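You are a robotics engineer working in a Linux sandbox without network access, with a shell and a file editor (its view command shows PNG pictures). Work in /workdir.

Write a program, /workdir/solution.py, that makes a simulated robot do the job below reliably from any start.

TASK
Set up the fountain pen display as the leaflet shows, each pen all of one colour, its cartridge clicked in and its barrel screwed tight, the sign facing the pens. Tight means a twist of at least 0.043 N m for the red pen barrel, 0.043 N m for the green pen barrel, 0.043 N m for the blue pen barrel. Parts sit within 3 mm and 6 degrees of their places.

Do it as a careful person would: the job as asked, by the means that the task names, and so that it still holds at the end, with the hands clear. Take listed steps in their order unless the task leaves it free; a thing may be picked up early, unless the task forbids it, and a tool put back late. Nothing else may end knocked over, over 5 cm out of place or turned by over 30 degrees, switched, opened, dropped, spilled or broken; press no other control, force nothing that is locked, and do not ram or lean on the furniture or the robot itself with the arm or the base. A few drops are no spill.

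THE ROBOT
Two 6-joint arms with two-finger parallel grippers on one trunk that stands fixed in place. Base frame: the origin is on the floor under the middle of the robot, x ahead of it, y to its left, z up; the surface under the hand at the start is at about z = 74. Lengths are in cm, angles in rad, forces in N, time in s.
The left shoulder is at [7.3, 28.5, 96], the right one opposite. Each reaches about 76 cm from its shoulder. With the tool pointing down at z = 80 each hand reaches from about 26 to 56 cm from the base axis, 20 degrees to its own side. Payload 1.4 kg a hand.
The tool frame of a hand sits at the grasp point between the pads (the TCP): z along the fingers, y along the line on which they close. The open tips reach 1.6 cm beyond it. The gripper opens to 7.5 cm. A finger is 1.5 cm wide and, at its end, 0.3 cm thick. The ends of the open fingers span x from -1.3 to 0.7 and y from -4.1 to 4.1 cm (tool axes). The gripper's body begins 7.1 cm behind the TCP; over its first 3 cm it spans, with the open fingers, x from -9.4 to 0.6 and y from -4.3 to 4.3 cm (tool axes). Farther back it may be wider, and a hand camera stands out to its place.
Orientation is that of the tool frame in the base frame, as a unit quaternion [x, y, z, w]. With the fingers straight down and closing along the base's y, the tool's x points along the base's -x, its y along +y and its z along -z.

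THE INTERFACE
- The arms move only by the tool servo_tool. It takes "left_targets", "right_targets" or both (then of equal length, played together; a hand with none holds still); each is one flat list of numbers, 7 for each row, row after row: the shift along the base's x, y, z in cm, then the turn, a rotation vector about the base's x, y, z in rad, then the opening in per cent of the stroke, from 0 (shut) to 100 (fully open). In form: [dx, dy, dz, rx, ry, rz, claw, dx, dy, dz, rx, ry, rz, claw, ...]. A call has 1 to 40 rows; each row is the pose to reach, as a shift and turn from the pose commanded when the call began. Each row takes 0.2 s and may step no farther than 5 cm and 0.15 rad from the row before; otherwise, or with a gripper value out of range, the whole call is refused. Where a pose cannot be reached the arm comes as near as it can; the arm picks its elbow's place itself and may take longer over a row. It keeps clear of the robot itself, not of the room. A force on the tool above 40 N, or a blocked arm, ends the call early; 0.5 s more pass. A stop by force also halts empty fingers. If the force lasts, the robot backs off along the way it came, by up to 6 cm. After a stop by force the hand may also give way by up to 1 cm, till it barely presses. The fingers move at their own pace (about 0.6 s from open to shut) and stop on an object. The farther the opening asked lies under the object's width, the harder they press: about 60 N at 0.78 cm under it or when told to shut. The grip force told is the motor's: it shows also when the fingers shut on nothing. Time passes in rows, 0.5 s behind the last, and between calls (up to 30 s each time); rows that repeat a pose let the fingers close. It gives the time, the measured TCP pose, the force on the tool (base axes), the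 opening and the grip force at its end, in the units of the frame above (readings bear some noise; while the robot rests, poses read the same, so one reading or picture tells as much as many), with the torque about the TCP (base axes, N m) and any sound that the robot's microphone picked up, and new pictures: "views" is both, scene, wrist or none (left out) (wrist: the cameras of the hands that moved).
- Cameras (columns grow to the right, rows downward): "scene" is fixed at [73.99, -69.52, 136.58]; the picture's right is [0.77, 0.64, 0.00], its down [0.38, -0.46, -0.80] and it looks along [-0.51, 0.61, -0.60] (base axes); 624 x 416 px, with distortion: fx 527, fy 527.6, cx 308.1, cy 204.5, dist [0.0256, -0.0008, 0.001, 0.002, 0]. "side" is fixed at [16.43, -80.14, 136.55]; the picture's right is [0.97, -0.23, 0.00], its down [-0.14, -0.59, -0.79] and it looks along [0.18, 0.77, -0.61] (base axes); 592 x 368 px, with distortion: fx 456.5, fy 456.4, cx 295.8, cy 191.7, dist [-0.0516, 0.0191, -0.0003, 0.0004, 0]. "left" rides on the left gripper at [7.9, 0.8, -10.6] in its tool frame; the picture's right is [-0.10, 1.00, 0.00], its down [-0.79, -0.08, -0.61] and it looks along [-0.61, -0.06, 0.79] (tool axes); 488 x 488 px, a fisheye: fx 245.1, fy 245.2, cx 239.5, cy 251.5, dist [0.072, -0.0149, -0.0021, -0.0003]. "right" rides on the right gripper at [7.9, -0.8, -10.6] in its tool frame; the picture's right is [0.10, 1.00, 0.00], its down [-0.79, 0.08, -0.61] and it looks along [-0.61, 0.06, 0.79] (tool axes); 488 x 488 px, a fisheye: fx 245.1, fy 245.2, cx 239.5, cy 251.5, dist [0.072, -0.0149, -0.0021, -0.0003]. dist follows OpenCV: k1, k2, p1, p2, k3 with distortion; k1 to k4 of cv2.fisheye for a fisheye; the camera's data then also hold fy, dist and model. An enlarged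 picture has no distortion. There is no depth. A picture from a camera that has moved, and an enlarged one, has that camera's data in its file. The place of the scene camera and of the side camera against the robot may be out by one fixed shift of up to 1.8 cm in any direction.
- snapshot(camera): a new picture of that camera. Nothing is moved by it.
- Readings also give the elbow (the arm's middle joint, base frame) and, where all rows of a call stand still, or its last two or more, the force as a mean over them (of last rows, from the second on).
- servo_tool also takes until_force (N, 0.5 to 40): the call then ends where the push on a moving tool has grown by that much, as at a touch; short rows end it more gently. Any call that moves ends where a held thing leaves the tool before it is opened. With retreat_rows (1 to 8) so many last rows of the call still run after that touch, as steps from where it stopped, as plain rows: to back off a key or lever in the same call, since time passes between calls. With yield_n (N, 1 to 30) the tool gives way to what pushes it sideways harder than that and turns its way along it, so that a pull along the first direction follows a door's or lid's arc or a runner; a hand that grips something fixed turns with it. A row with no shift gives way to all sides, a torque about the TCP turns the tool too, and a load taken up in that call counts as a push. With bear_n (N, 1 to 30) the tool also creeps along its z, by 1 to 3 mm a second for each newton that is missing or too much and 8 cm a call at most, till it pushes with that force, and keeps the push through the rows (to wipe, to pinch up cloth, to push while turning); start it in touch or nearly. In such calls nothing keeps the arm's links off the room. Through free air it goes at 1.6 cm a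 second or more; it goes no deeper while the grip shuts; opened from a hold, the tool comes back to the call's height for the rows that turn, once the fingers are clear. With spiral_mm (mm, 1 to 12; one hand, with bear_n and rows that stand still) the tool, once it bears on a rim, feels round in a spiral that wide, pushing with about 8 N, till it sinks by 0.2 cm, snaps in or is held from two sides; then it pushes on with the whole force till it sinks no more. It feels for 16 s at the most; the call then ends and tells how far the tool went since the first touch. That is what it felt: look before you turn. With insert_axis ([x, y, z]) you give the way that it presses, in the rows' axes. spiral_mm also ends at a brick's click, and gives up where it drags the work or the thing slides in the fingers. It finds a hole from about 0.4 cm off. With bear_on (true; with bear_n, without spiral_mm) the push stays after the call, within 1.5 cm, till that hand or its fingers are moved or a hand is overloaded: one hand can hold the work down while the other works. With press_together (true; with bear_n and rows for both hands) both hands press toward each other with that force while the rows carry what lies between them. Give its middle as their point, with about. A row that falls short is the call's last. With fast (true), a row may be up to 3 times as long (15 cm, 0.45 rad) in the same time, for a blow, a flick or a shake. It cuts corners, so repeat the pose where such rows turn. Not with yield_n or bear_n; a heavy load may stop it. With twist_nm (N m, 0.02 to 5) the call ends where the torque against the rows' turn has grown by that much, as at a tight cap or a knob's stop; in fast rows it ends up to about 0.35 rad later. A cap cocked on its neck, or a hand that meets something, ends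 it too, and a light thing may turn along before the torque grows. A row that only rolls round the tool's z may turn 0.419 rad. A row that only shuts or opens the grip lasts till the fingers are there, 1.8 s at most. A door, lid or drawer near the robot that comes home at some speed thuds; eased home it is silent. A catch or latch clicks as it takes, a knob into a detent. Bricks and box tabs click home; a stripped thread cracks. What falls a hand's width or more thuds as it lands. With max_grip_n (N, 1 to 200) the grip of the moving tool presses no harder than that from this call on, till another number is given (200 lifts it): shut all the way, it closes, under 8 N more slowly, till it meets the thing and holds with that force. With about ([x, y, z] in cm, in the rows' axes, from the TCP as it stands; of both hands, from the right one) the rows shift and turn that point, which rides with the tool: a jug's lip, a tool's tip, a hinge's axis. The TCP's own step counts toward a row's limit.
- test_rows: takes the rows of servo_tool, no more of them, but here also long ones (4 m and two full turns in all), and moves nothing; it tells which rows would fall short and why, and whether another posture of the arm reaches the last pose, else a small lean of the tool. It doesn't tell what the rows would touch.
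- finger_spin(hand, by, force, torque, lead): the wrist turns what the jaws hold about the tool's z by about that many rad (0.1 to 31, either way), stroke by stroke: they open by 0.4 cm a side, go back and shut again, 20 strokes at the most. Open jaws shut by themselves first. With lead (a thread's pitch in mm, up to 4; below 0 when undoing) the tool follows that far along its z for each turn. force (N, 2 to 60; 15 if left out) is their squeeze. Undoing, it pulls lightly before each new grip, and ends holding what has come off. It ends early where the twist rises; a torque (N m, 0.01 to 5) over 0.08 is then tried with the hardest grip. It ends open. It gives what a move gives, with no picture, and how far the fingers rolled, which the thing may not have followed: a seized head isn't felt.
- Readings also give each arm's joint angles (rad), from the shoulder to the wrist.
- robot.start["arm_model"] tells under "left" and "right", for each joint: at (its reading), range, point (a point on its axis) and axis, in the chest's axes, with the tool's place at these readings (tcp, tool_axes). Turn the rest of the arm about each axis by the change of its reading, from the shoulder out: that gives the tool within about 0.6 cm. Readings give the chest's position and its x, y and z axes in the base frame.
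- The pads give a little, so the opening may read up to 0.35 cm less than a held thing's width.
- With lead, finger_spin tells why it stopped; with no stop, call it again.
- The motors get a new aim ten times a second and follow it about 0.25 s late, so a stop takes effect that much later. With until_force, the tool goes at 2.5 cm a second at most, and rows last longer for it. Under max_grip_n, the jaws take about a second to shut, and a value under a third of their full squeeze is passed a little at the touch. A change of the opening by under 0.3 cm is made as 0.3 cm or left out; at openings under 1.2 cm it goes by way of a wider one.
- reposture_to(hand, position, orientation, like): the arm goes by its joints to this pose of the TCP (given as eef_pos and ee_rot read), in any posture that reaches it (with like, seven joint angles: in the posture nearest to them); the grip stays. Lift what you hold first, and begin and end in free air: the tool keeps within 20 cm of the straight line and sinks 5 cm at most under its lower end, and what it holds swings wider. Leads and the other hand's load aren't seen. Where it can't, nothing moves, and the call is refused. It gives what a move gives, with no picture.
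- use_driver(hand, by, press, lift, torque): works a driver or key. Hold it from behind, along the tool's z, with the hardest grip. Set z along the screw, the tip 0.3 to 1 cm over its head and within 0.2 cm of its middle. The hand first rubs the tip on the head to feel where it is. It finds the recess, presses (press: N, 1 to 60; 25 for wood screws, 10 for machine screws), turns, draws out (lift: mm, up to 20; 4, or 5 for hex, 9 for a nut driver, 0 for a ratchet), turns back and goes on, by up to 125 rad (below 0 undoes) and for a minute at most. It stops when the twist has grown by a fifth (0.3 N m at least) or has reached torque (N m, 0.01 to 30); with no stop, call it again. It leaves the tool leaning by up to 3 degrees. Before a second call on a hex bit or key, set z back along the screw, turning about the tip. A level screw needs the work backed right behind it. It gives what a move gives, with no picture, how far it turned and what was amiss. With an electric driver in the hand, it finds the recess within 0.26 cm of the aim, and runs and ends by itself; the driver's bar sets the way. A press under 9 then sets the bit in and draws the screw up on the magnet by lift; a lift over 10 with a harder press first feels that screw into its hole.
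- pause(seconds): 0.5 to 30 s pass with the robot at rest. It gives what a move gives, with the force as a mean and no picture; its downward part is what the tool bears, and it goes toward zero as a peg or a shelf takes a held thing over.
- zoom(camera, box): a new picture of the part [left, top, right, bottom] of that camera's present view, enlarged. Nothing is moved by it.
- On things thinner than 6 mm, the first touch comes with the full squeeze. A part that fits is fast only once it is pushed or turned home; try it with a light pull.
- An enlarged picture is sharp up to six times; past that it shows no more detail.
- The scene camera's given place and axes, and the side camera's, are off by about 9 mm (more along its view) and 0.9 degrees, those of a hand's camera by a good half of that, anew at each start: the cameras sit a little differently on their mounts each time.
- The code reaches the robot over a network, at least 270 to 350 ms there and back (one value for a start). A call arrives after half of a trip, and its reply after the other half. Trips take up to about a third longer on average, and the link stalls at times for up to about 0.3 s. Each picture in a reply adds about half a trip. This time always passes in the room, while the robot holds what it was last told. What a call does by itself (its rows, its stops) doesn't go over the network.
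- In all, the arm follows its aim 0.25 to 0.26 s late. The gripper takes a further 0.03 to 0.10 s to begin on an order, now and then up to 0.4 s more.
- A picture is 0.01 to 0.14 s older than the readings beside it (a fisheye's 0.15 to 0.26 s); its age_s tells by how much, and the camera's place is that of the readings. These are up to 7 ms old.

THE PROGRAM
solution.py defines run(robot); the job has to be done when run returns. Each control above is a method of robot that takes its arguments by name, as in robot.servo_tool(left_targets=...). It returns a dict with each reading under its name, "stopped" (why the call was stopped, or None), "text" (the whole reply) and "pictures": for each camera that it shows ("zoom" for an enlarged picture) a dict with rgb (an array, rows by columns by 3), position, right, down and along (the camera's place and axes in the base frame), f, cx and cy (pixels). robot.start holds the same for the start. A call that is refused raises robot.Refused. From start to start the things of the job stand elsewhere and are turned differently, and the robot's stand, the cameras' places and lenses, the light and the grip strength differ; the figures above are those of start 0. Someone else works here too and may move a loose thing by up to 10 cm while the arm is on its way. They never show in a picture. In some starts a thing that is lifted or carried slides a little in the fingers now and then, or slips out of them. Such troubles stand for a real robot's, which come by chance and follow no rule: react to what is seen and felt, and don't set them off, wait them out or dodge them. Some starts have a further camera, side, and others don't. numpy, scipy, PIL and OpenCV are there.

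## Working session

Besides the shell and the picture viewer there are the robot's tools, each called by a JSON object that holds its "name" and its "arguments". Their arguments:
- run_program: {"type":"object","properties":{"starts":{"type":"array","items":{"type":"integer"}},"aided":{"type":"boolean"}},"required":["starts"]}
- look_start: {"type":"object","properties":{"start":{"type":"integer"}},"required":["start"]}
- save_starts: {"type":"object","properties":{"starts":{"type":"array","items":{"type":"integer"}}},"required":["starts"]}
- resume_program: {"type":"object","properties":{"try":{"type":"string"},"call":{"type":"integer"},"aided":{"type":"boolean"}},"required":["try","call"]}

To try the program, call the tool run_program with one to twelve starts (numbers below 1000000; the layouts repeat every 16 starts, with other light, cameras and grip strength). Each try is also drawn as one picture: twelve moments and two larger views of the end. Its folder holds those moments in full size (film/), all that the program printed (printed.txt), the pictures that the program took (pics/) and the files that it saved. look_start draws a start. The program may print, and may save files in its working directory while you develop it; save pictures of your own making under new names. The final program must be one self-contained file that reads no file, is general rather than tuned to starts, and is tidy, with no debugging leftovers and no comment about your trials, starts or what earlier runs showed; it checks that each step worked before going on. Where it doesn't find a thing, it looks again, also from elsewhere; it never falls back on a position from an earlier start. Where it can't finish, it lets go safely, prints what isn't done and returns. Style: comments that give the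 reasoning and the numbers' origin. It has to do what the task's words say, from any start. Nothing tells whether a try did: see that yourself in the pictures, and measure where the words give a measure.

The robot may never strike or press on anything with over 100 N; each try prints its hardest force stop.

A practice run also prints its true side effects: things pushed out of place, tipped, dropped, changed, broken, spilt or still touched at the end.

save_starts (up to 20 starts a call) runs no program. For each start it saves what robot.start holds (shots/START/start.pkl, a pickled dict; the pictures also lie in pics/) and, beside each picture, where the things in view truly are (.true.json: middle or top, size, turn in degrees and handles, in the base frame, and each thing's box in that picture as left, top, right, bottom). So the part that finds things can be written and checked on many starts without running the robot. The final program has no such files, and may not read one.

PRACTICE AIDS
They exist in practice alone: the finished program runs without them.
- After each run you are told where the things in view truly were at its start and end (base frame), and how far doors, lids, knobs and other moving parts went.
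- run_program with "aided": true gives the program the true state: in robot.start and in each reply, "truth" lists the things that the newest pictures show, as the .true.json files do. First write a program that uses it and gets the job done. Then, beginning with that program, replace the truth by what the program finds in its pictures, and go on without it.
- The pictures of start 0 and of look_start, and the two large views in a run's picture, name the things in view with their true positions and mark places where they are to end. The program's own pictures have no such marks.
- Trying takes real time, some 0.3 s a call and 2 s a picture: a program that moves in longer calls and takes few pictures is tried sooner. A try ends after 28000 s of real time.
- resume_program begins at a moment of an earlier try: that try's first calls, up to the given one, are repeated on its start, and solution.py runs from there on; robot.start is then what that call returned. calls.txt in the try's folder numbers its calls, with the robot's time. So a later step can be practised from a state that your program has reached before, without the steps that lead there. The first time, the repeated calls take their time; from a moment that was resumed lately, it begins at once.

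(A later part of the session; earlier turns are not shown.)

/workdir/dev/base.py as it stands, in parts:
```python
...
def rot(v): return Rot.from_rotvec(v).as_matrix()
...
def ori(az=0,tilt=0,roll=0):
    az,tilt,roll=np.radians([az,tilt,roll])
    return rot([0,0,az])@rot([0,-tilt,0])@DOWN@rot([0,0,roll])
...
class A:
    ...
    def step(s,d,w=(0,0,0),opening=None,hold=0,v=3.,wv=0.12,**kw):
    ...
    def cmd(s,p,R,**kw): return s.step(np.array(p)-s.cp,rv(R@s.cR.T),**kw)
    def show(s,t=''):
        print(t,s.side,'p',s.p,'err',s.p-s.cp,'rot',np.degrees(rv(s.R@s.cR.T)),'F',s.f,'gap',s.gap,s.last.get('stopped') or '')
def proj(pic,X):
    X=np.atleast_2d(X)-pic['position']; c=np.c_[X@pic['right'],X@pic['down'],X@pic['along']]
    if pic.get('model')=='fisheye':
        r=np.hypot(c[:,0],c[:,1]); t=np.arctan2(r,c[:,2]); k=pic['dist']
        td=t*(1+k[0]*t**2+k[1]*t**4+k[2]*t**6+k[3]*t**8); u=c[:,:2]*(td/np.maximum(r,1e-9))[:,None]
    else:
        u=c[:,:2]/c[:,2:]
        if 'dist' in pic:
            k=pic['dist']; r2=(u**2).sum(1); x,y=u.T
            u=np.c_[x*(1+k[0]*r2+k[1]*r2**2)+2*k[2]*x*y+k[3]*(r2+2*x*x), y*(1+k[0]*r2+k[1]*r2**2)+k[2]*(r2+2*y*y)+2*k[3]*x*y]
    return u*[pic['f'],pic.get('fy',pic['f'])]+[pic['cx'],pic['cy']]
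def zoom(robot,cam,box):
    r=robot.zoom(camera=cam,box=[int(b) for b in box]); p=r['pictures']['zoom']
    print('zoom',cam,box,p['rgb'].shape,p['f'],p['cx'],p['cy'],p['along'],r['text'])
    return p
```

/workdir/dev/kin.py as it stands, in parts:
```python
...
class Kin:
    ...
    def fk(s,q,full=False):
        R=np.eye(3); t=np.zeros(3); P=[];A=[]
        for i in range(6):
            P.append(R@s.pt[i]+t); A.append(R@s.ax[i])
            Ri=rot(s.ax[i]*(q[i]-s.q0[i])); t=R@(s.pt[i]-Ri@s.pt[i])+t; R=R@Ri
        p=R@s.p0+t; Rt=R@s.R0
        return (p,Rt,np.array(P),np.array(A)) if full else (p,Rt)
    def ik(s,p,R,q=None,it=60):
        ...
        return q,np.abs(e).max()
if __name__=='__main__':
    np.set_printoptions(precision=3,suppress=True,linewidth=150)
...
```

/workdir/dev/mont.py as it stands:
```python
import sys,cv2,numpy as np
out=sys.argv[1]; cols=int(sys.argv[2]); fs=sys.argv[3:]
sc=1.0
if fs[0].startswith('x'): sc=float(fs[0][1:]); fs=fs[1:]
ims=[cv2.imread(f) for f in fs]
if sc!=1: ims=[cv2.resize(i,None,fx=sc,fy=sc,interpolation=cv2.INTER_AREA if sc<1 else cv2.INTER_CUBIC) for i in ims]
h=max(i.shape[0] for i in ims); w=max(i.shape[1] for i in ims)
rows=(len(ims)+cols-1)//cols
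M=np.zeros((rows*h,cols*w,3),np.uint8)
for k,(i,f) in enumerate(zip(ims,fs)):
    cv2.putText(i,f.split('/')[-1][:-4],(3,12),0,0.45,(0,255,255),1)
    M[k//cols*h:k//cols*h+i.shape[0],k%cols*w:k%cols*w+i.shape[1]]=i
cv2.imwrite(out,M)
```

View /workdir/dev/a.png

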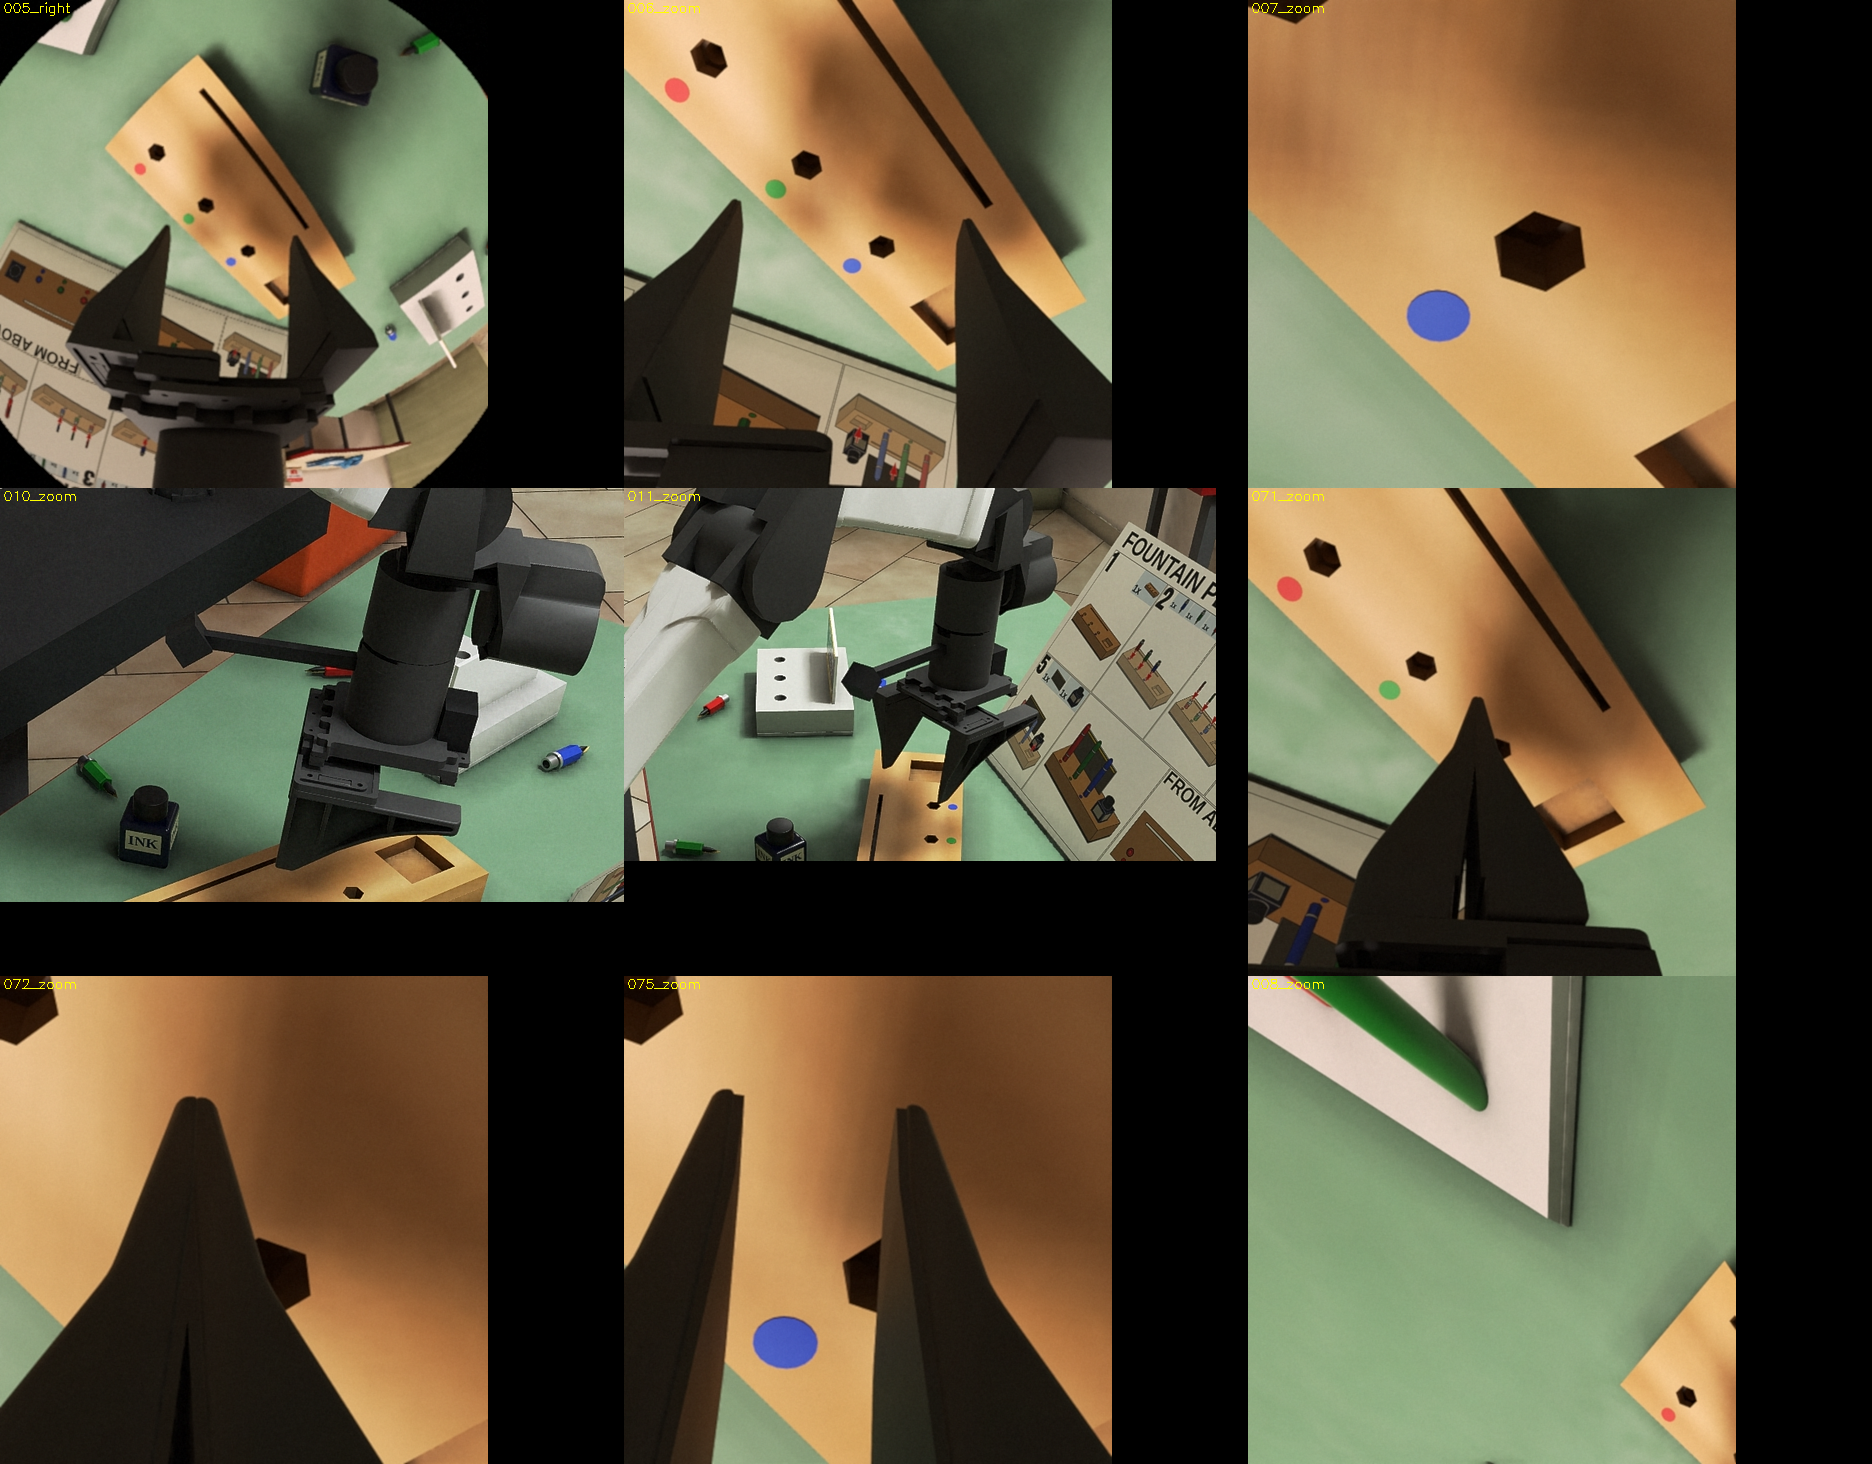

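```bash
cd /workdir; cat > dev/an1.py <<'EOF'
import sys; sys.path.insert(0,'dev')
from kin import *
np.set_printoptions(precision=1,suppress=True,linewidth=170)
st=pickle.load(open('shots/0/start.pkl','rb')); k=Kin(st,'right')
for l in pickle.load(open('runs/003_start0/log.pkl','rb'))[1::2]:
    if l['side']!='right': continue
    r=l['r']; q=np.array(r['right_joint angles'])[[0,1,3,4,5,6]]
    qc,_=k.ik(l['cp'],l['cR'],q); p,R=k.fk(q)
    print('q',1000*(q-[.524,.867,1.091,1.169,1.567,.096]),'cmd-q',1000*(qc-q),'fk-p mm',10*(p-r['right_eef_pos']))
EOF
python3 dev/an1.py
cat > dev/rect.py <<'EOF'
import cv2,json,numpy as np,sys
from scipy.optimize import least_squares
sys.path.insert(0,'dev')
from base import *
def load(f):
    p={k:(np.array(v) if isinstance(v,list) else v) for k,v in json.load(open(f[:-4]+'.json')).items()}
    p['rgb']=cv2.imread(f)[...,::-1].copy(); return p
def solve(p,X,U):
    def adj(x):
        q=dict(p); R=rot(x[3:]); q['position']=p['position']+x[:3]
        for k in ('right','down','along'): q[k]=R@p[k]
        return q
    s=least_squares(lambda x:np.r_[(proj(adj(x),X)-U).ravel(),0.01*x[:3]],np.zeros(6)); print('shift',s.x[:3],np.degrees(s.x[3:]),'res',np.abs(s.fun).max())
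    return adj(s.x)
def rectify(p,c,yaw,z,hx,hy,ppc=50):
    xs=np.arange(-hx*ppc,hx*ppc+1)/ppc; ys=-np.arange(-hy*ppc,hy*ppc+1)/ppc
    x,y=np.meshgrid(xs,ys); X=np.c_[x.ravel(),y.ravel(),0*x.ravel()]@rot([0,0,np.radians(yaw)]).T+[c[0],c[1],z]
    u=proj(p,X).astype(np.float32).reshape(*x.shape,2)
    im=cv2.remap(p['rgb'],u[...,0],u[...,1],cv2.INTER_CUBIC)
    for i in range(-int(hx),int(hx)+1):
        cv2.line(im,(int((i+hx)*ppc),0),(int((i+hx)*ppc),8),(255,255,0)); cv2.putText(im,str(i),(int((i+hx)*ppc)-6,20),0,.4,(255,255,0))
    for i in range(-int(hy),int(hy)+1):
        cv2.line(im,(0,int((hy-i)*ppc)),(8,int((hy-i)*ppc)),(255,255,0)); cv2.putText(im,str(i),(10,int((hy-i)*ppc)+4),0,.4,(255,255,0))
    return im
def corners(c,yaw,hx,hy,z): return np.array([[-hx,-hy,0],[hx,-hy,0],[hx,hy,0],[-hx,hy,0]])@rot([0,0,np.radians(yaw)]).T+[c[0],c[1],z]
if __name__=='__main__':
    p=load('runs/002_start11/pics/006_zoom.png')
    X=corners([42.3,-8.8],-105,12.5,5,78); print(proj(p,X))
    U=np.array([[199.3,31.3],[230.8,361],[407.7,344],[352.7,18.3]])
    q=solve(p,X,U); a=rectify(q,[42.3,-8.8],-105,78,14,6)
    cv2.imwrite('dev/a.png',a[...,::-1])
EOF
python3 dev/rect.py
```

```text
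q [  -9. -401.  387.   27.    0.   82.] cmd-q [  4.3  20.  -21.1   2.7   3.9  -8.1] fk-p mm [-0.2  0.4 -0.1]
q [0. 0. 0. 0. 0. 0.] cmd-q [  3.3  21.2 -23.9  17.2   3.8  -5.3] fk-p mm [-0.2 -0.1  0.2]
q [  0.  14. -23.  13.   0.  -3.] cmd-q [  1.2  16.1 -17.1  11.5   3.8  -4.4] fk-p mm [-0.5  0.1  0.3]
q [ -2.  21. -39.  21.   0.  -3.] cmd-q [  1.1  18.1 -17.6  11.    3.8  -6.5] fk-p mm [ 0.2 -0.4  0.6]
q [ -4.  32. -56.  28.   0.  -9.] cmd-q [  1.   16.4 -17.5  11.7   3.8  -2.6] fk-p mm [-0.1 -0.4 -0.1]
q [ -6.  41. -72.  35.   0. -10.] cmd-q [  1.   16.7 -18.8  12.6   3.8  -3.7] fk-p mm [-0.1 -0.8  0.1]
q [ -4.  41. -73.  35.   0. -10.] cmd-q [ 1.   7.4 -0.5  4.7  3.8 -1.6] fk-p mm [-0.7 -0.5 -0. ]
q [ -2.  42. -61.  34.   0.  -9.] cmd-q [ 1.1 -2.8  4.2 -1.8  3.8 -0.5] fk-p mm [-0.3 -0.2 -0.3]
q [  0.  42. -42.  27.   0.  -9.] cmd-q [  1.2 -11.9   1.9  -2.4   3.8   1.6] fk-p mm [-0.3  0.1  0.1]
q [  0.  35. -26.  20.   0.  -9.] cmd-q [  3.3 -13.8   2.1  -2.7   3.8   3.7] fk-p mm [-0.3  0.2  0.1]
q [  1.  35. -25.  20.   0.  -9.] cmd-q [ 6.  -8.6 -8.3  1.5  3.8  7.3] fk-p mm [ 0.1 -0.3 -0.1]
q [  5.  34. -25.  21.   0.  -7.] cmd-q [  5.6  -2.4 -17.9   4.8   3.8   8.9] fk-p mm [-0.2 -0.2  0.3]
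q [  8.  34. -33.  21.   0.  -3.] cmd-q [  6.2   3.  -19.6   9.2   3.8   8.5] fk-p mm [-0.2 -0.   0. ]
q [ 12.  34. -46.  23.   0.   0.] cmd-q [  5.8   8.4 -16.6  11.7   3.8   9.1] fk-p mm [-0.   0.   0.1]
q [ 12.  34. -46.  23.   0.   0.] cmd-q [ 2.2  3.  -6.7  7.2  3.8  5.5] fk-p mm [-0.3  0.1 -0. ]
q [  8.  34. -44.  23.   0.  -2.] cmd-q [ 2.6 -2.4  1.1  2.8  3.8  3.9] fk-p mm [ 0.  -0.5  0.1]
q [  7.  34. -33.  21.   0.  -2.] cmd-q [-0.  -7.6 -0.3  0.5  3.8  0.3] fk-p mm [-0.1 -0.1 -0.1]
q [  5.  34. -28.  21.   0.  -2.] cmd-q [ -1.7 -12.8   4.1  -3.7   3.8  -3.3] fk-p mm [-0.5 -0.4 -0.1]
q [  5.  34. -28.  23.   0.  -2.] cmd-q [ -1.7 -14.2  -1.3   1.1   3.8  -3.3] fk-p mm [-0.5 -0.3 -0.4]
q [  5.  34. -28.  23.   0.  -2.] cmd-q [ -1.7 -15.6  -6.8   7.9   3.8  -3.3] fk-p mm [-0.5 -0.2 -0.5]
q [  5.  30. -28.  27.   0.  -2.] cmd-q [ -1.7 -12.9 -12.4  10.8   3.8  -3.3] fk-p mm [-0.5 -0.1  0.3]
q [  5.  28. -33.  35.   2.  -2.] cmd-q [ -1.7 -12.2 -13.1   9.8   1.8  -3.3] fk-p mm [ 0.1 -0.3  0.4]
q [  5.  28. -33.  34.   2.  -2.] cmd-q [ -1.7 -10.9  -7.4   3.8   1.8  -3.3] fk-p mm [-0.2 -0.2  0.3]
q [  5.  30. -33.  34.   2.  -2.] cmd-q [ -1.7 -11.6  -1.8  -3.1   1.8  -3.3] fk-p mm [-0.2 -0.3 -0.3]
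q [  5.  28. -32.  27.   2.  -2.] cmd-q [-1.7 -8.1  2.6 -2.8  1.9 -3.3] fk-p mm [-0.   0.2  0.7]
q [  5.  30. -30.  23.   2.  -2.] cmd-q [-1.7 -8.7  6.  -5.7  1.8 -3.3] fk-p mm [-0.2 -0.   0.1]
q [  3.  30. -23.  20.   2.  -2.] cmd-q [ 0.3 -8.8 -0.9 -2.7  1.8 -3.3] fk-p mm [-0.1 -0.6 -0. ]
[[203.02  66.68]
 [237.63 390.72]
 [409.94 372.97]
 [351.65  53.52]]
shift [ 1.4   0.26 -2.83] [-0.36  0.49  0.56] res 0.42849383240474026
```

View /workdir/dev/a.png

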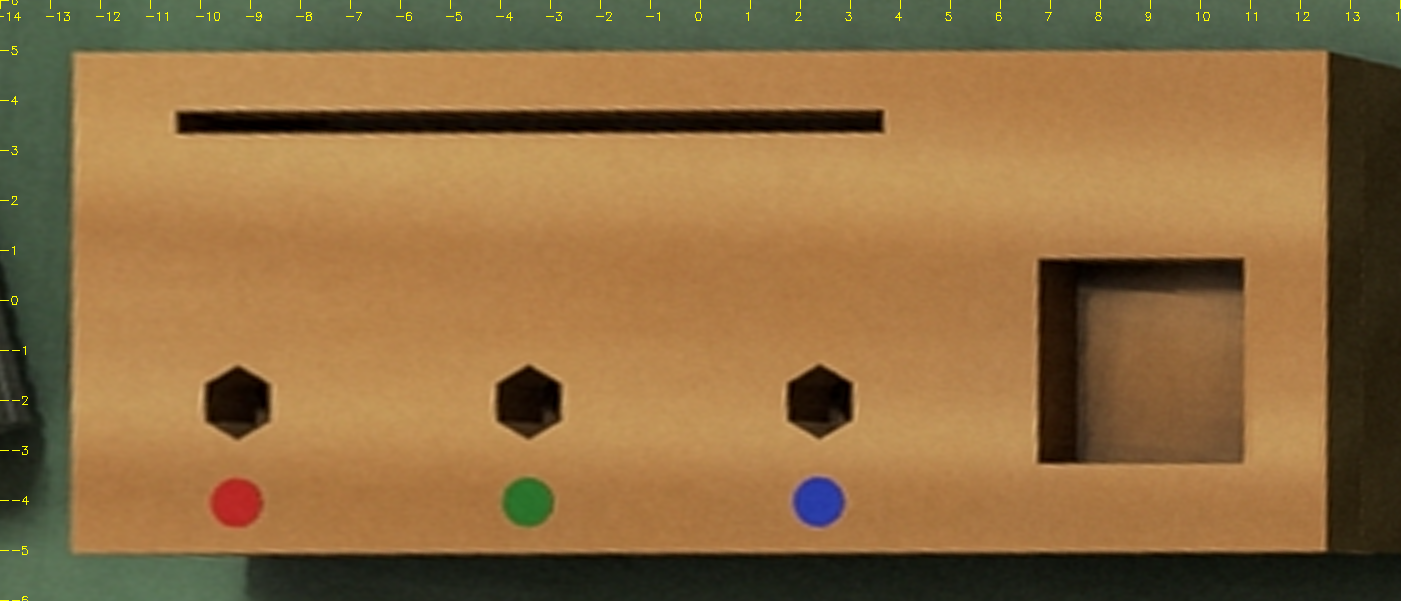

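```bash
cd /workdir; cat > dev/truth.py <<'EOF'
import json,glob,numpy as np
def truth(s):
    T={}
    for f in glob.glob(f'/workdir/shots/{s}/pics/*.true.json'):
        for t in json.load(open(f))['things']: T[t['name']]=t
    return T
EOF
cat > dev/an2.py <<'EOF'
import sys; sys.path.insert(0,'dev')
from truth import *
import cv2
np.set_printoptions(precision=0,suppress=True,linewidth=200)
SH={'L':np.array([6,30]),'R':np.array([6,-30])}
def tf(t,p):
    a=np.radians(t['yaw']); return np.array(p)@np.array([[np.cos(a),np.sin(a)],[-np.sin(a),np.cos(a)]])+t['centre'][:2]
M=np.full((4*380,4*480,3),255,np.uint8)
for s in range(16):
    T=truth(s); st=T['wooden pen stand']
    so=tf(st,[[-9.2,-2],[-3.4,-2],[2.4,-2],[-3.4,3.6],[8.85,-1.2]])
    d=lambda P,a:np.linalg.norm(np.array(P)[...,:2]-SH[a],axis=-1)
    bar=[T[c+' pen barrel']['centre'] for c in('red','green','blue')]
    nib=[T[c+' nib unit']['centre'] for c in('red','green','blue')]
    print(s,'stand R',d(so,'R'),'L',d(so,'L'),'barrels R',d(bar,'R'),'L',d(bar,'L'),'nibs L',d(nib,'L'),'R',d(nib,'R'),'bottle R %.0f'%d(T['square ink bottle']['centre'],'R'),'sign L %.0f'%d(T['header sign']['centre'],'L'), T.get('fountain pen leaflet',{}).get('centre'),T.get('fountain pen leaflet',{}).get('yaw'))
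    im=M[s//4*380:s//4*380+380,s%4*480:s%4*480+480]
    px=lambda P:np.int32(np.c_[240-4*np.atleast_2d(P)[:,1],370-4*np.atleast_2d(P)[:,0]])
    for a in SH: cv2.circle(im,tuple(px(SH[a])[0]),4*50,(200,200,200)); cv2.circle(im,tuple(px(SH[a])[0]),4,(0,0,0))
    for n,t in T.items():
        hx,hy=np.array(t['size'][:2])/2; col=(0,0,255) if n[:3]=='red' else (0,160,0) if 'green' in n else (255,0,0) if 'blue' in n else (0,0,0)
        if 'nib unit' in n: hy=2.9
        cv2.polylines(im,[px(tf(t,[[-hx,-hy],[hx,-hy],[hx,hy],[-hx,hy]]))],True,col)
    for p,c in zip(so,[(0,0,255),(0,160,0),(255,0,0),(0,0,0),(99,99,99)]): cv2.circle(im,tuple(px(p)[0]),3,c,-1)
    cv2.putText(im,str(s),(5,20),0,.7,(0,0,0)); cv2.rectangle(im,(0,0),(479,379),(0,0,0))
cv2.imwrite('dev/a.png',M)
EOF
python3 dev/an2.py
```

```text
0 stand R [39. 43. 48. 40. 53.] L [59. 56. 54. 51. 52.] barrels R [30. 30. 32.] L [71. 67. 76.] nibs L [22. 36. 45.] R [60. 32. 72.] bottle R 33 sign L 38 [68.9, -10.6, 87.3] -87.0
1 stand R [60. 55. 49. 52. 43.] L [59. 54. 50. 58. 47.] barrels R [44. 47. 42.] L [75. 73. 77.] nibs L [45. 38. 59.] R [78. 60. 73.] bottle R 59 sign L 51 None None
2 stand R [64. 67. 70. 62. 73.] L [62. 59. 56. 54. 54.] barrels R [45. 48. 43.] L [62. 59. 65.] nibs L [34. 52. 40.] R [75. 91. 87.] bottle R 56 sign L 48 None None
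3 stand R [51. 48. 45. 52. 42.] L [46. 50. 54. 54. 59.] barrels R [48. 50. 48.] L [82. 79. 85.] nibs L [54. 51. 41.] R [59. 38. 64.] bottle R 26 sign L 32 None None
4 stand R [55. 56. 58. 51. 59.] L [66. 61. 57. 58. 52.] barrels R [42. 44. 41.] L [71. 67. 75.] nibs L [42. 46. 54.] R [61. 45. 75.] bottle R 54 sign L 39 None None
5 stand R [59. 54. 50. 58. 47.] L [49. 51. 54. 57. 58.] barrels R [44. 45. 43.] L [75. 72. 79.] nibs L [40. 26. 36.] R [63. 63. 54.] bottle R 27 sign L 42 None None
6 stand R [55. 56. 57. 50. 59.] L [68. 63. 59. 59. 54.] barrels R [44. 45. 44.] L [77. 74. 81.] nibs L [41. 42. 49.] R [59. 76. 70.] bottle R 37 sign L 60 None None
7 stand R [69. 64. 58. 61. 52.] L [64. 59. 54. 62. 50.] barrels R [49. 49. 50.] L [80. 76. 84.] nibs L [44. 59. 48.] R [75. 49. 78.] bottle R 38 sign L 60 None None
8 stand R [62. 59. 55. 63. 52.] L [53. 55. 57. 60. 61.] barrels R [37. 39. 35.] L [66. 63. 69.] nibs L [58. 34. 42.] R [80. 54. 57.] bottle R 47 sign L 45 None None
9 stand R [39. 42. 45. 46. 50.] L [47. 52. 58. 50. 64.] barrels R [46. 47. 45.] L [80. 77. 83.] nibs L [41. 56. 31.] R [32. 80. 58.] bottle R 26 sign L 49 None None
10 stand R [58. 62. 65. 57. 69.] L [53. 50. 48. 45. 46.] barrels R [45. 48. 42.] L [65. 62. 68.] nibs L [53. 37. 38.] R [75. 53. 62.] bottle R 63 sign L 44 None None
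11 stand R [48. 43. 39. 47. 35.] L [47. 50. 53. 55. 57.] barrels R [51. 52. 50.] L [84. 82. 87.] nibs L [63. 57. 35.] R [67. 75. 67.] bottle R 34 sign L 50 None None
12 stand R [49. 47. 44. 52. 43.] L [48. 52. 56. 56. 62.] barrels R [55. 54. 57.] L [85. 80. 90.] nibs L [68. 48. 46.] R [64. 67. 80.] bottle R 55 sign L 44 None None
13 stand R [57. 59. 61. 53. 63.] L [69. 65. 62. 61. 58.] barrels R [46. 43. 49.] L [74. 68. 79.] nibs L [39. 56. 26.] R [72. 69. 63.] bottle R 41 sign L 40 None None
14 stand R [33. 36. 40. 32. 44.] L [61. 57. 53. 53. 49.] barrels R [50. 50. 50.] L [86. 82. 90.] nibs L [37. 56. 59.] R [62. 83. 81.] bottle R 57 sign L 52 None None
15 stand R [51. 46. 42. 43. 37.] L [59. 55. 50. 58. 46.] barrels R [49. 51. 48.] L [78. 75. 81.] nibs L [34. 44. 30.] R [71. 51. 69.] bottle R 26 sign L 49 None None
```

View /workdir/dev/a.png

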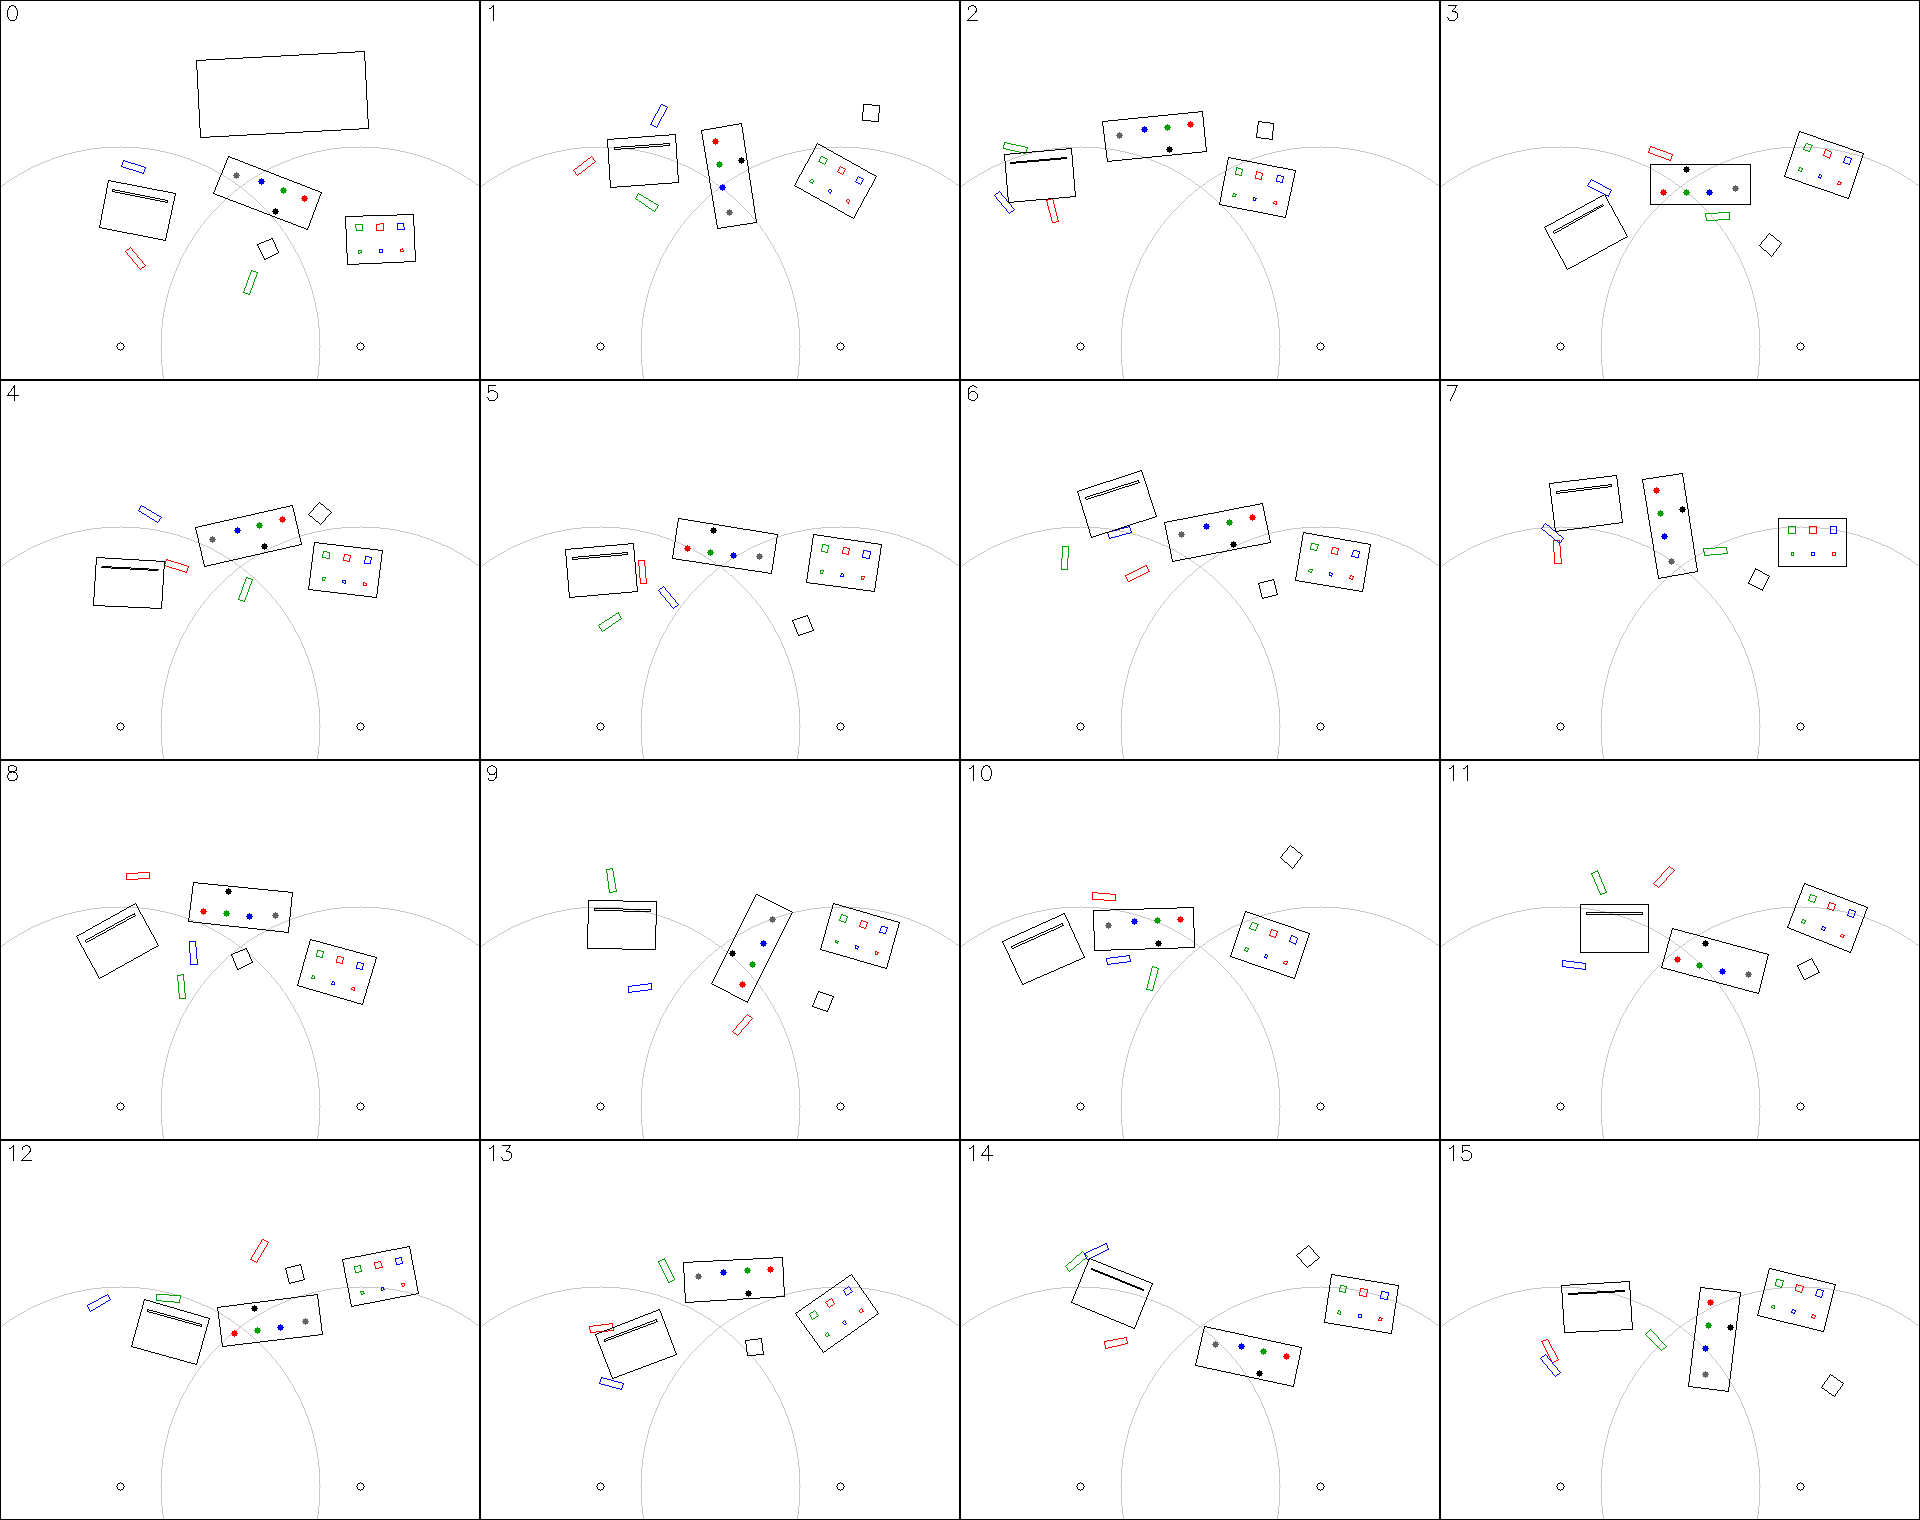

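```bash
cd /workdir; sed -i "s/^    print('zoom'.*//" dev/base.py; cat > dev/e2.py <<'EOF'
def zat(robot,a,X,h):
    # zoom on a point with the hand camera
    r=a.last
    pic=dict(robot.start['pictures'][a.side]); p0=np.array(robot.start[a.side+'_eef_pos']); R0=Rot.from_quat(robot.start[a.side+'_ee_rot']).as_matrix()
    D=a.R@R0.T; pic['position']=a.p+D@(pic['position']-p0)
    for k in('right','down','along'): pic[k]=D@pic[k]
    u=proj(pic,np.array(X))[0]
    return zoom(robot,a.side,[u[0]-h,u[1]-h,u[0]+h,u[1]+h])
def run(robot):
    R=A(robot,'right'); L=A(robot,'left')
    # stand at 42.3,-8.8 yaw -105
    rec=np.array([42.3,-8.8,78])+rot([0,0,np.radians(-105)])@[8.85,-1.2,0]
    R.cmd([30,-35,96],ori()); R.cmd(rec+[0,0,8],ori(15),opening=0); R.cmd(rec+[0,0,3],ori(15),hold=1); R.show()
    zat(robot,R,rec,110)
    R.step([0,0,-3.5],until_force=4); R.show('down')
    R.step([0,0,0.3]); R.show()
    zat(robot,R,rec,110)
    for k in range(6):
        R.step([-2,0,0],v=0.7); R.show('drag')
    R.step([1.5,0,0]); R.step([0,0,10]); R.cmd([30,-30,95],ori())
    # nib at 41.3,26.5
    L.cmd([41.3,26.5,88],ori(0),opening=60); L.cmd([41.3,26.5,78],ori(0),hold=1); L.show()
    zat(robot,L,[41.3,26.5,74.7],120); zat(robot,L,[41.3,26.5,74.7],60)
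    L.cmd([41.3,26.5,82],ori(0)); L.cmd([41.3,26.5,82],ori(0,0,90));  L.cmd([41.3,26.5,78],ori(0,0,90),hold=1)
    zat(robot,L,[41.3,26.5,74.7],60)
    L.cmd([41.3,26.5,82],ori(0,0,90)); L.cmd([41.3,26.5,82],ori(0,0,-90));  L.cmd([41.3,26.5,80],ori(0,0,-90),hold=1)
    zat(robot,L,[41.3,26.5,74.7],60)
    L.cmd([40,20,86],ori(0,0,0)); L.cmd([44,16.5,82],ori(0),hold=1); zat(robot,L,[47,16.5,77.8],130); zat(robot,L,[47,16.5,77.8],45)
    L.cmd([40,22,84],ori(0,20),opening=0); L.cmd([41,16.5,78],ori(0,20));
    for k in range(4):
        L.step([1.5,0,0],v=0.7); L.show('push holder')
    L.step([-3,0,0]); L.step([0,0,10])
    R.cmd([44,-34,90],ori(0),opening=100); R.cmd([48,-35,83],ori(0),hold=1); zat(robot,R,[53,-37,79],140); zat(robot,R,[50.3,-35.8,78],40)
EOF
cat dev/base.py dev/e2.py > solution.py
```

```text
(no output)
```

{"name": "run_program", "arguments": {"starts": [11]}}

```text
start 11: the program ran to its end; ended at 70 s after 44 calls; force stops 0; side effects: none; picture: runs/004_start11/film.png
truly, at the start (base frame, cm): wooden pen stand middle [42.3, -8.8, 76.0], turned -105.0 degrees; red nib unit middle [63.2, 4.0, 74.7], turned -133.0 degrees; green nib unit middle [61.8, 20.2, 74.7], turned -68.0 degrees; blue nib unit middle [41.3, 26.5, 74.7], turned 172.0 degrees; header sign middle [54.2, 16.5, 80.6], turned -90.0 degrees; square ink bottle middle [40.2, -32.1, 76.8], turned -153.0 degrees; red ink cartridge middle [48.5, -40.7, 76.9], turned -111.0 degrees; red pen barrel middle [55.9, -37.9, 80.2], turned -111.0 degrees; green ink cartridge middle [52.2, -30.9, 76.9], turned -111.0 degrees; green pen barrel middle [57.8, -33.1, 80.2], turned -111.0 degrees; blue ink cartridge middle [50.3, -35.8, 76.9], turned -111.0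 degrees; blue pen barrel middle [54.1, -42.8, 80.2], turned -111.0 degrees; nib holder middle [50.5, 16.5, 75.9], turned -90.0 degrees; barrel holder middle [53.1, -36.9, 75.8], turned -111.0 degrees
truly, at the end (base frame, cm): wooden pen stand middle [40.5, -8.4, 76.0], turned -115.0 degrees; red nib unit middle [63.2, 4.0, 74.7], turned -133.0 degrees; green nib unit middle [61.8, 20.2, 74.7], turned -68.0 degrees; blue nib unit middle [41.3, 26.5, 74.7], turned 172.0 degrees; header sign middle [54.3, 16.5, 80.5], turned -90.0 degrees; square ink bottle middle [40.2, -32.1, 76.8], turned -153.0 degrees; red ink cartridge middle [48.5, -40.7, 76.9], turned -111.0 degrees; red pen barrel middle [55.9, -37.9, 80.2], turned -111.0 degrees; green ink cartridge middle [52.2, -30.9, 76.9], turned -111.0 degrees; green pen barrel middle [57.8, -33.1, 80.2], turned -111.0 degrees; blue ink cartridge middle [50.3, -35.8, 76.9], turned -111.0 degrees; blue pen barrel middle [54.1, -42.8, 80.2], turned -111.0 degrees; barrel holder middle [53.1, -36.9, 75.8], turned -111.0 degrees; nib holder middle [50.5, 16.5, 75.9], turned -90.0 degrees; fountain pen leaflet middle [80.4, -13.4, 87.3], turned -93.0 degrees
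 right p [ 39.04 -16.91  81.73] err [0.19 0.13 0.73] rot [ 0.79 -0.71  0.17] F [ 0.4 -0.2  0.3] gap 0.0 
down right p [ 38.95 -16.93  78.45] err [0.1  0.11 0.95] rot [ 0.66 -0.61  0.06] F [-0.1 -0.5  1.1] gap 0.0 stopped in row 2 (right hand): the force on the tool changed by as much as was asked; the commanded pose now lies on the row's line, as far along as the tool got
 right p [ 38.62 -17.04  78.65] err [-0.23 -0.    0.85] rot [0.3  0.39 0.17] F [-1.8 -1.4 -0.2] gap 0.0 
drag right p [ 37.37 -17.08  78.51] err [ 0.52 -0.04  0.71] rot [ 0.4  -0.41  0.17] F [ 3.2  0.5 -1. ] gap 0.0 
drag right p [ 37.17 -17.09  78.51] err [ 2.32 -0.05  0.71] rot [ 0.41 -3.99  0.06] F [ 3.8 -1.1  0.6] gap 0.0 
drag right p [ 36.76 -16.92  78.7 ] err [3.91 0.12 0.9 ] rot [ 0.22 -7.84 -0.02] F [ 8.2 -0.6 -1. ] gap 0.0 
drag right p [ 35.88 -16.59  79.1 ] err [5.03 0.45 1.3 ] rot [  0.81 -10.54  -0.35] F [ 6.7 -2.   1.1] gap 0.0 
drag right p [ 34.9  -16.5   79.37] err [6.05 0.54 1.57] rot [  0.98 -12.73  -0.55] F [ 7.2 -1.9  1.9] gap 0.0 
drag right p [ 33.39 -16.73  79.36] err [6.54 0.31 1.56] rot [ -0.21 -14.27  -0.76] F [ 8.4 -2.   1.9] gap 0.0 
 left p [41.91 26.62 78.64] err [0.61 0.12 0.64] rot [ 0.46 -0.69  0.11] F [-0.2  0.2  1. ] gap 4.51 
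push holder left p [42.47 16.26 78.22] err [-0.03 -0.24  0.22] rot [-0.23 -0.62 -0.04] F [-1.1 -0.2  0.8] gap 0.0 
push holder left p [43.24 16.32 78.24] err [-0.76 -0.18  0.24] rot [ 0.15  0.66 -0.21] F [-4.5 -0.7  1.8] gap 0.0 
push holder left p [43.35 16.35 78.32] err [-2.15 -0.15  0.32] rot [ 0.48  3.79 -0.73] F [-6.2  0.   4. ] gap 0.0 
push holder left p [43.42 16.4  78.36] err [-3.58 -0.1   0.36] rot [ 0.65  6.79 -1.05] F [-10.    0.7   7.9] gap 0.0
```

```bash
cd /workdir; P=$(ls -d runs/004*); cat $P/printed.txt | head -8; python3 dev/mont.py dev/a.png 4 $P/pics/*zoom.png
```

```text
 right p [ 39.04 -16.91  81.73] err [0.19 0.13 0.73] rot [ 0.79 -0.71  0.17] F [ 0.4 -0.2  0.3] gap 0.0 
down right p [ 38.95 -16.93  78.45] err [0.1  0.11 0.95] rot [ 0.66 -0.61  0.06] F [-0.1 -0.5  1.1] gap 0.0 stopped in row 2 (right hand): the force on the tool changed by as much as was asked; the commanded pose now lies on the row's line, as far along as the tool got
 right p [ 38.62 -17.04  78.65] err [-0.23 -0.    0.85] rot [0.3  0.39 0.17] F [-1.8 -1.4 -0.2] gap 0.0 
drag right p [ 37.37 -17.08  78.51] err [ 0.52 -0.04  0.71] rot [ 0.4  -0.41  0.17] F [ 3.2  0.5 -1. ] gap 0.0 
drag right p [ 37.17 -17.09  78.51] err [ 2.32 -0.05  0.71] rot [ 0.41 -3.99  0.06] F [ 3.8 -1.1  0.6] gap 0.0 
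drag right p [ 36.76 -16.92  78.7 ] err [3.91 0.12 0.9 ] rot [ 0.22 -7.84 -0.02] F [ 8.2 -0.6 -1. ] gap 0.0 
drag right p [ 35.88 -16.59  79.1 ] err [5.03 0.45 1.3 ] rot [  0.81 -10.54  -0.35] F [ 6.7 -2.   1.1] gap 0.0 
drag right p [ 34.9  -16.5   79.37] err [6.05 0.54 1.57] rot [  0.98 -12.73  -0.55] F [ 7.2 -1.9  1.9] gap 0.0 
```

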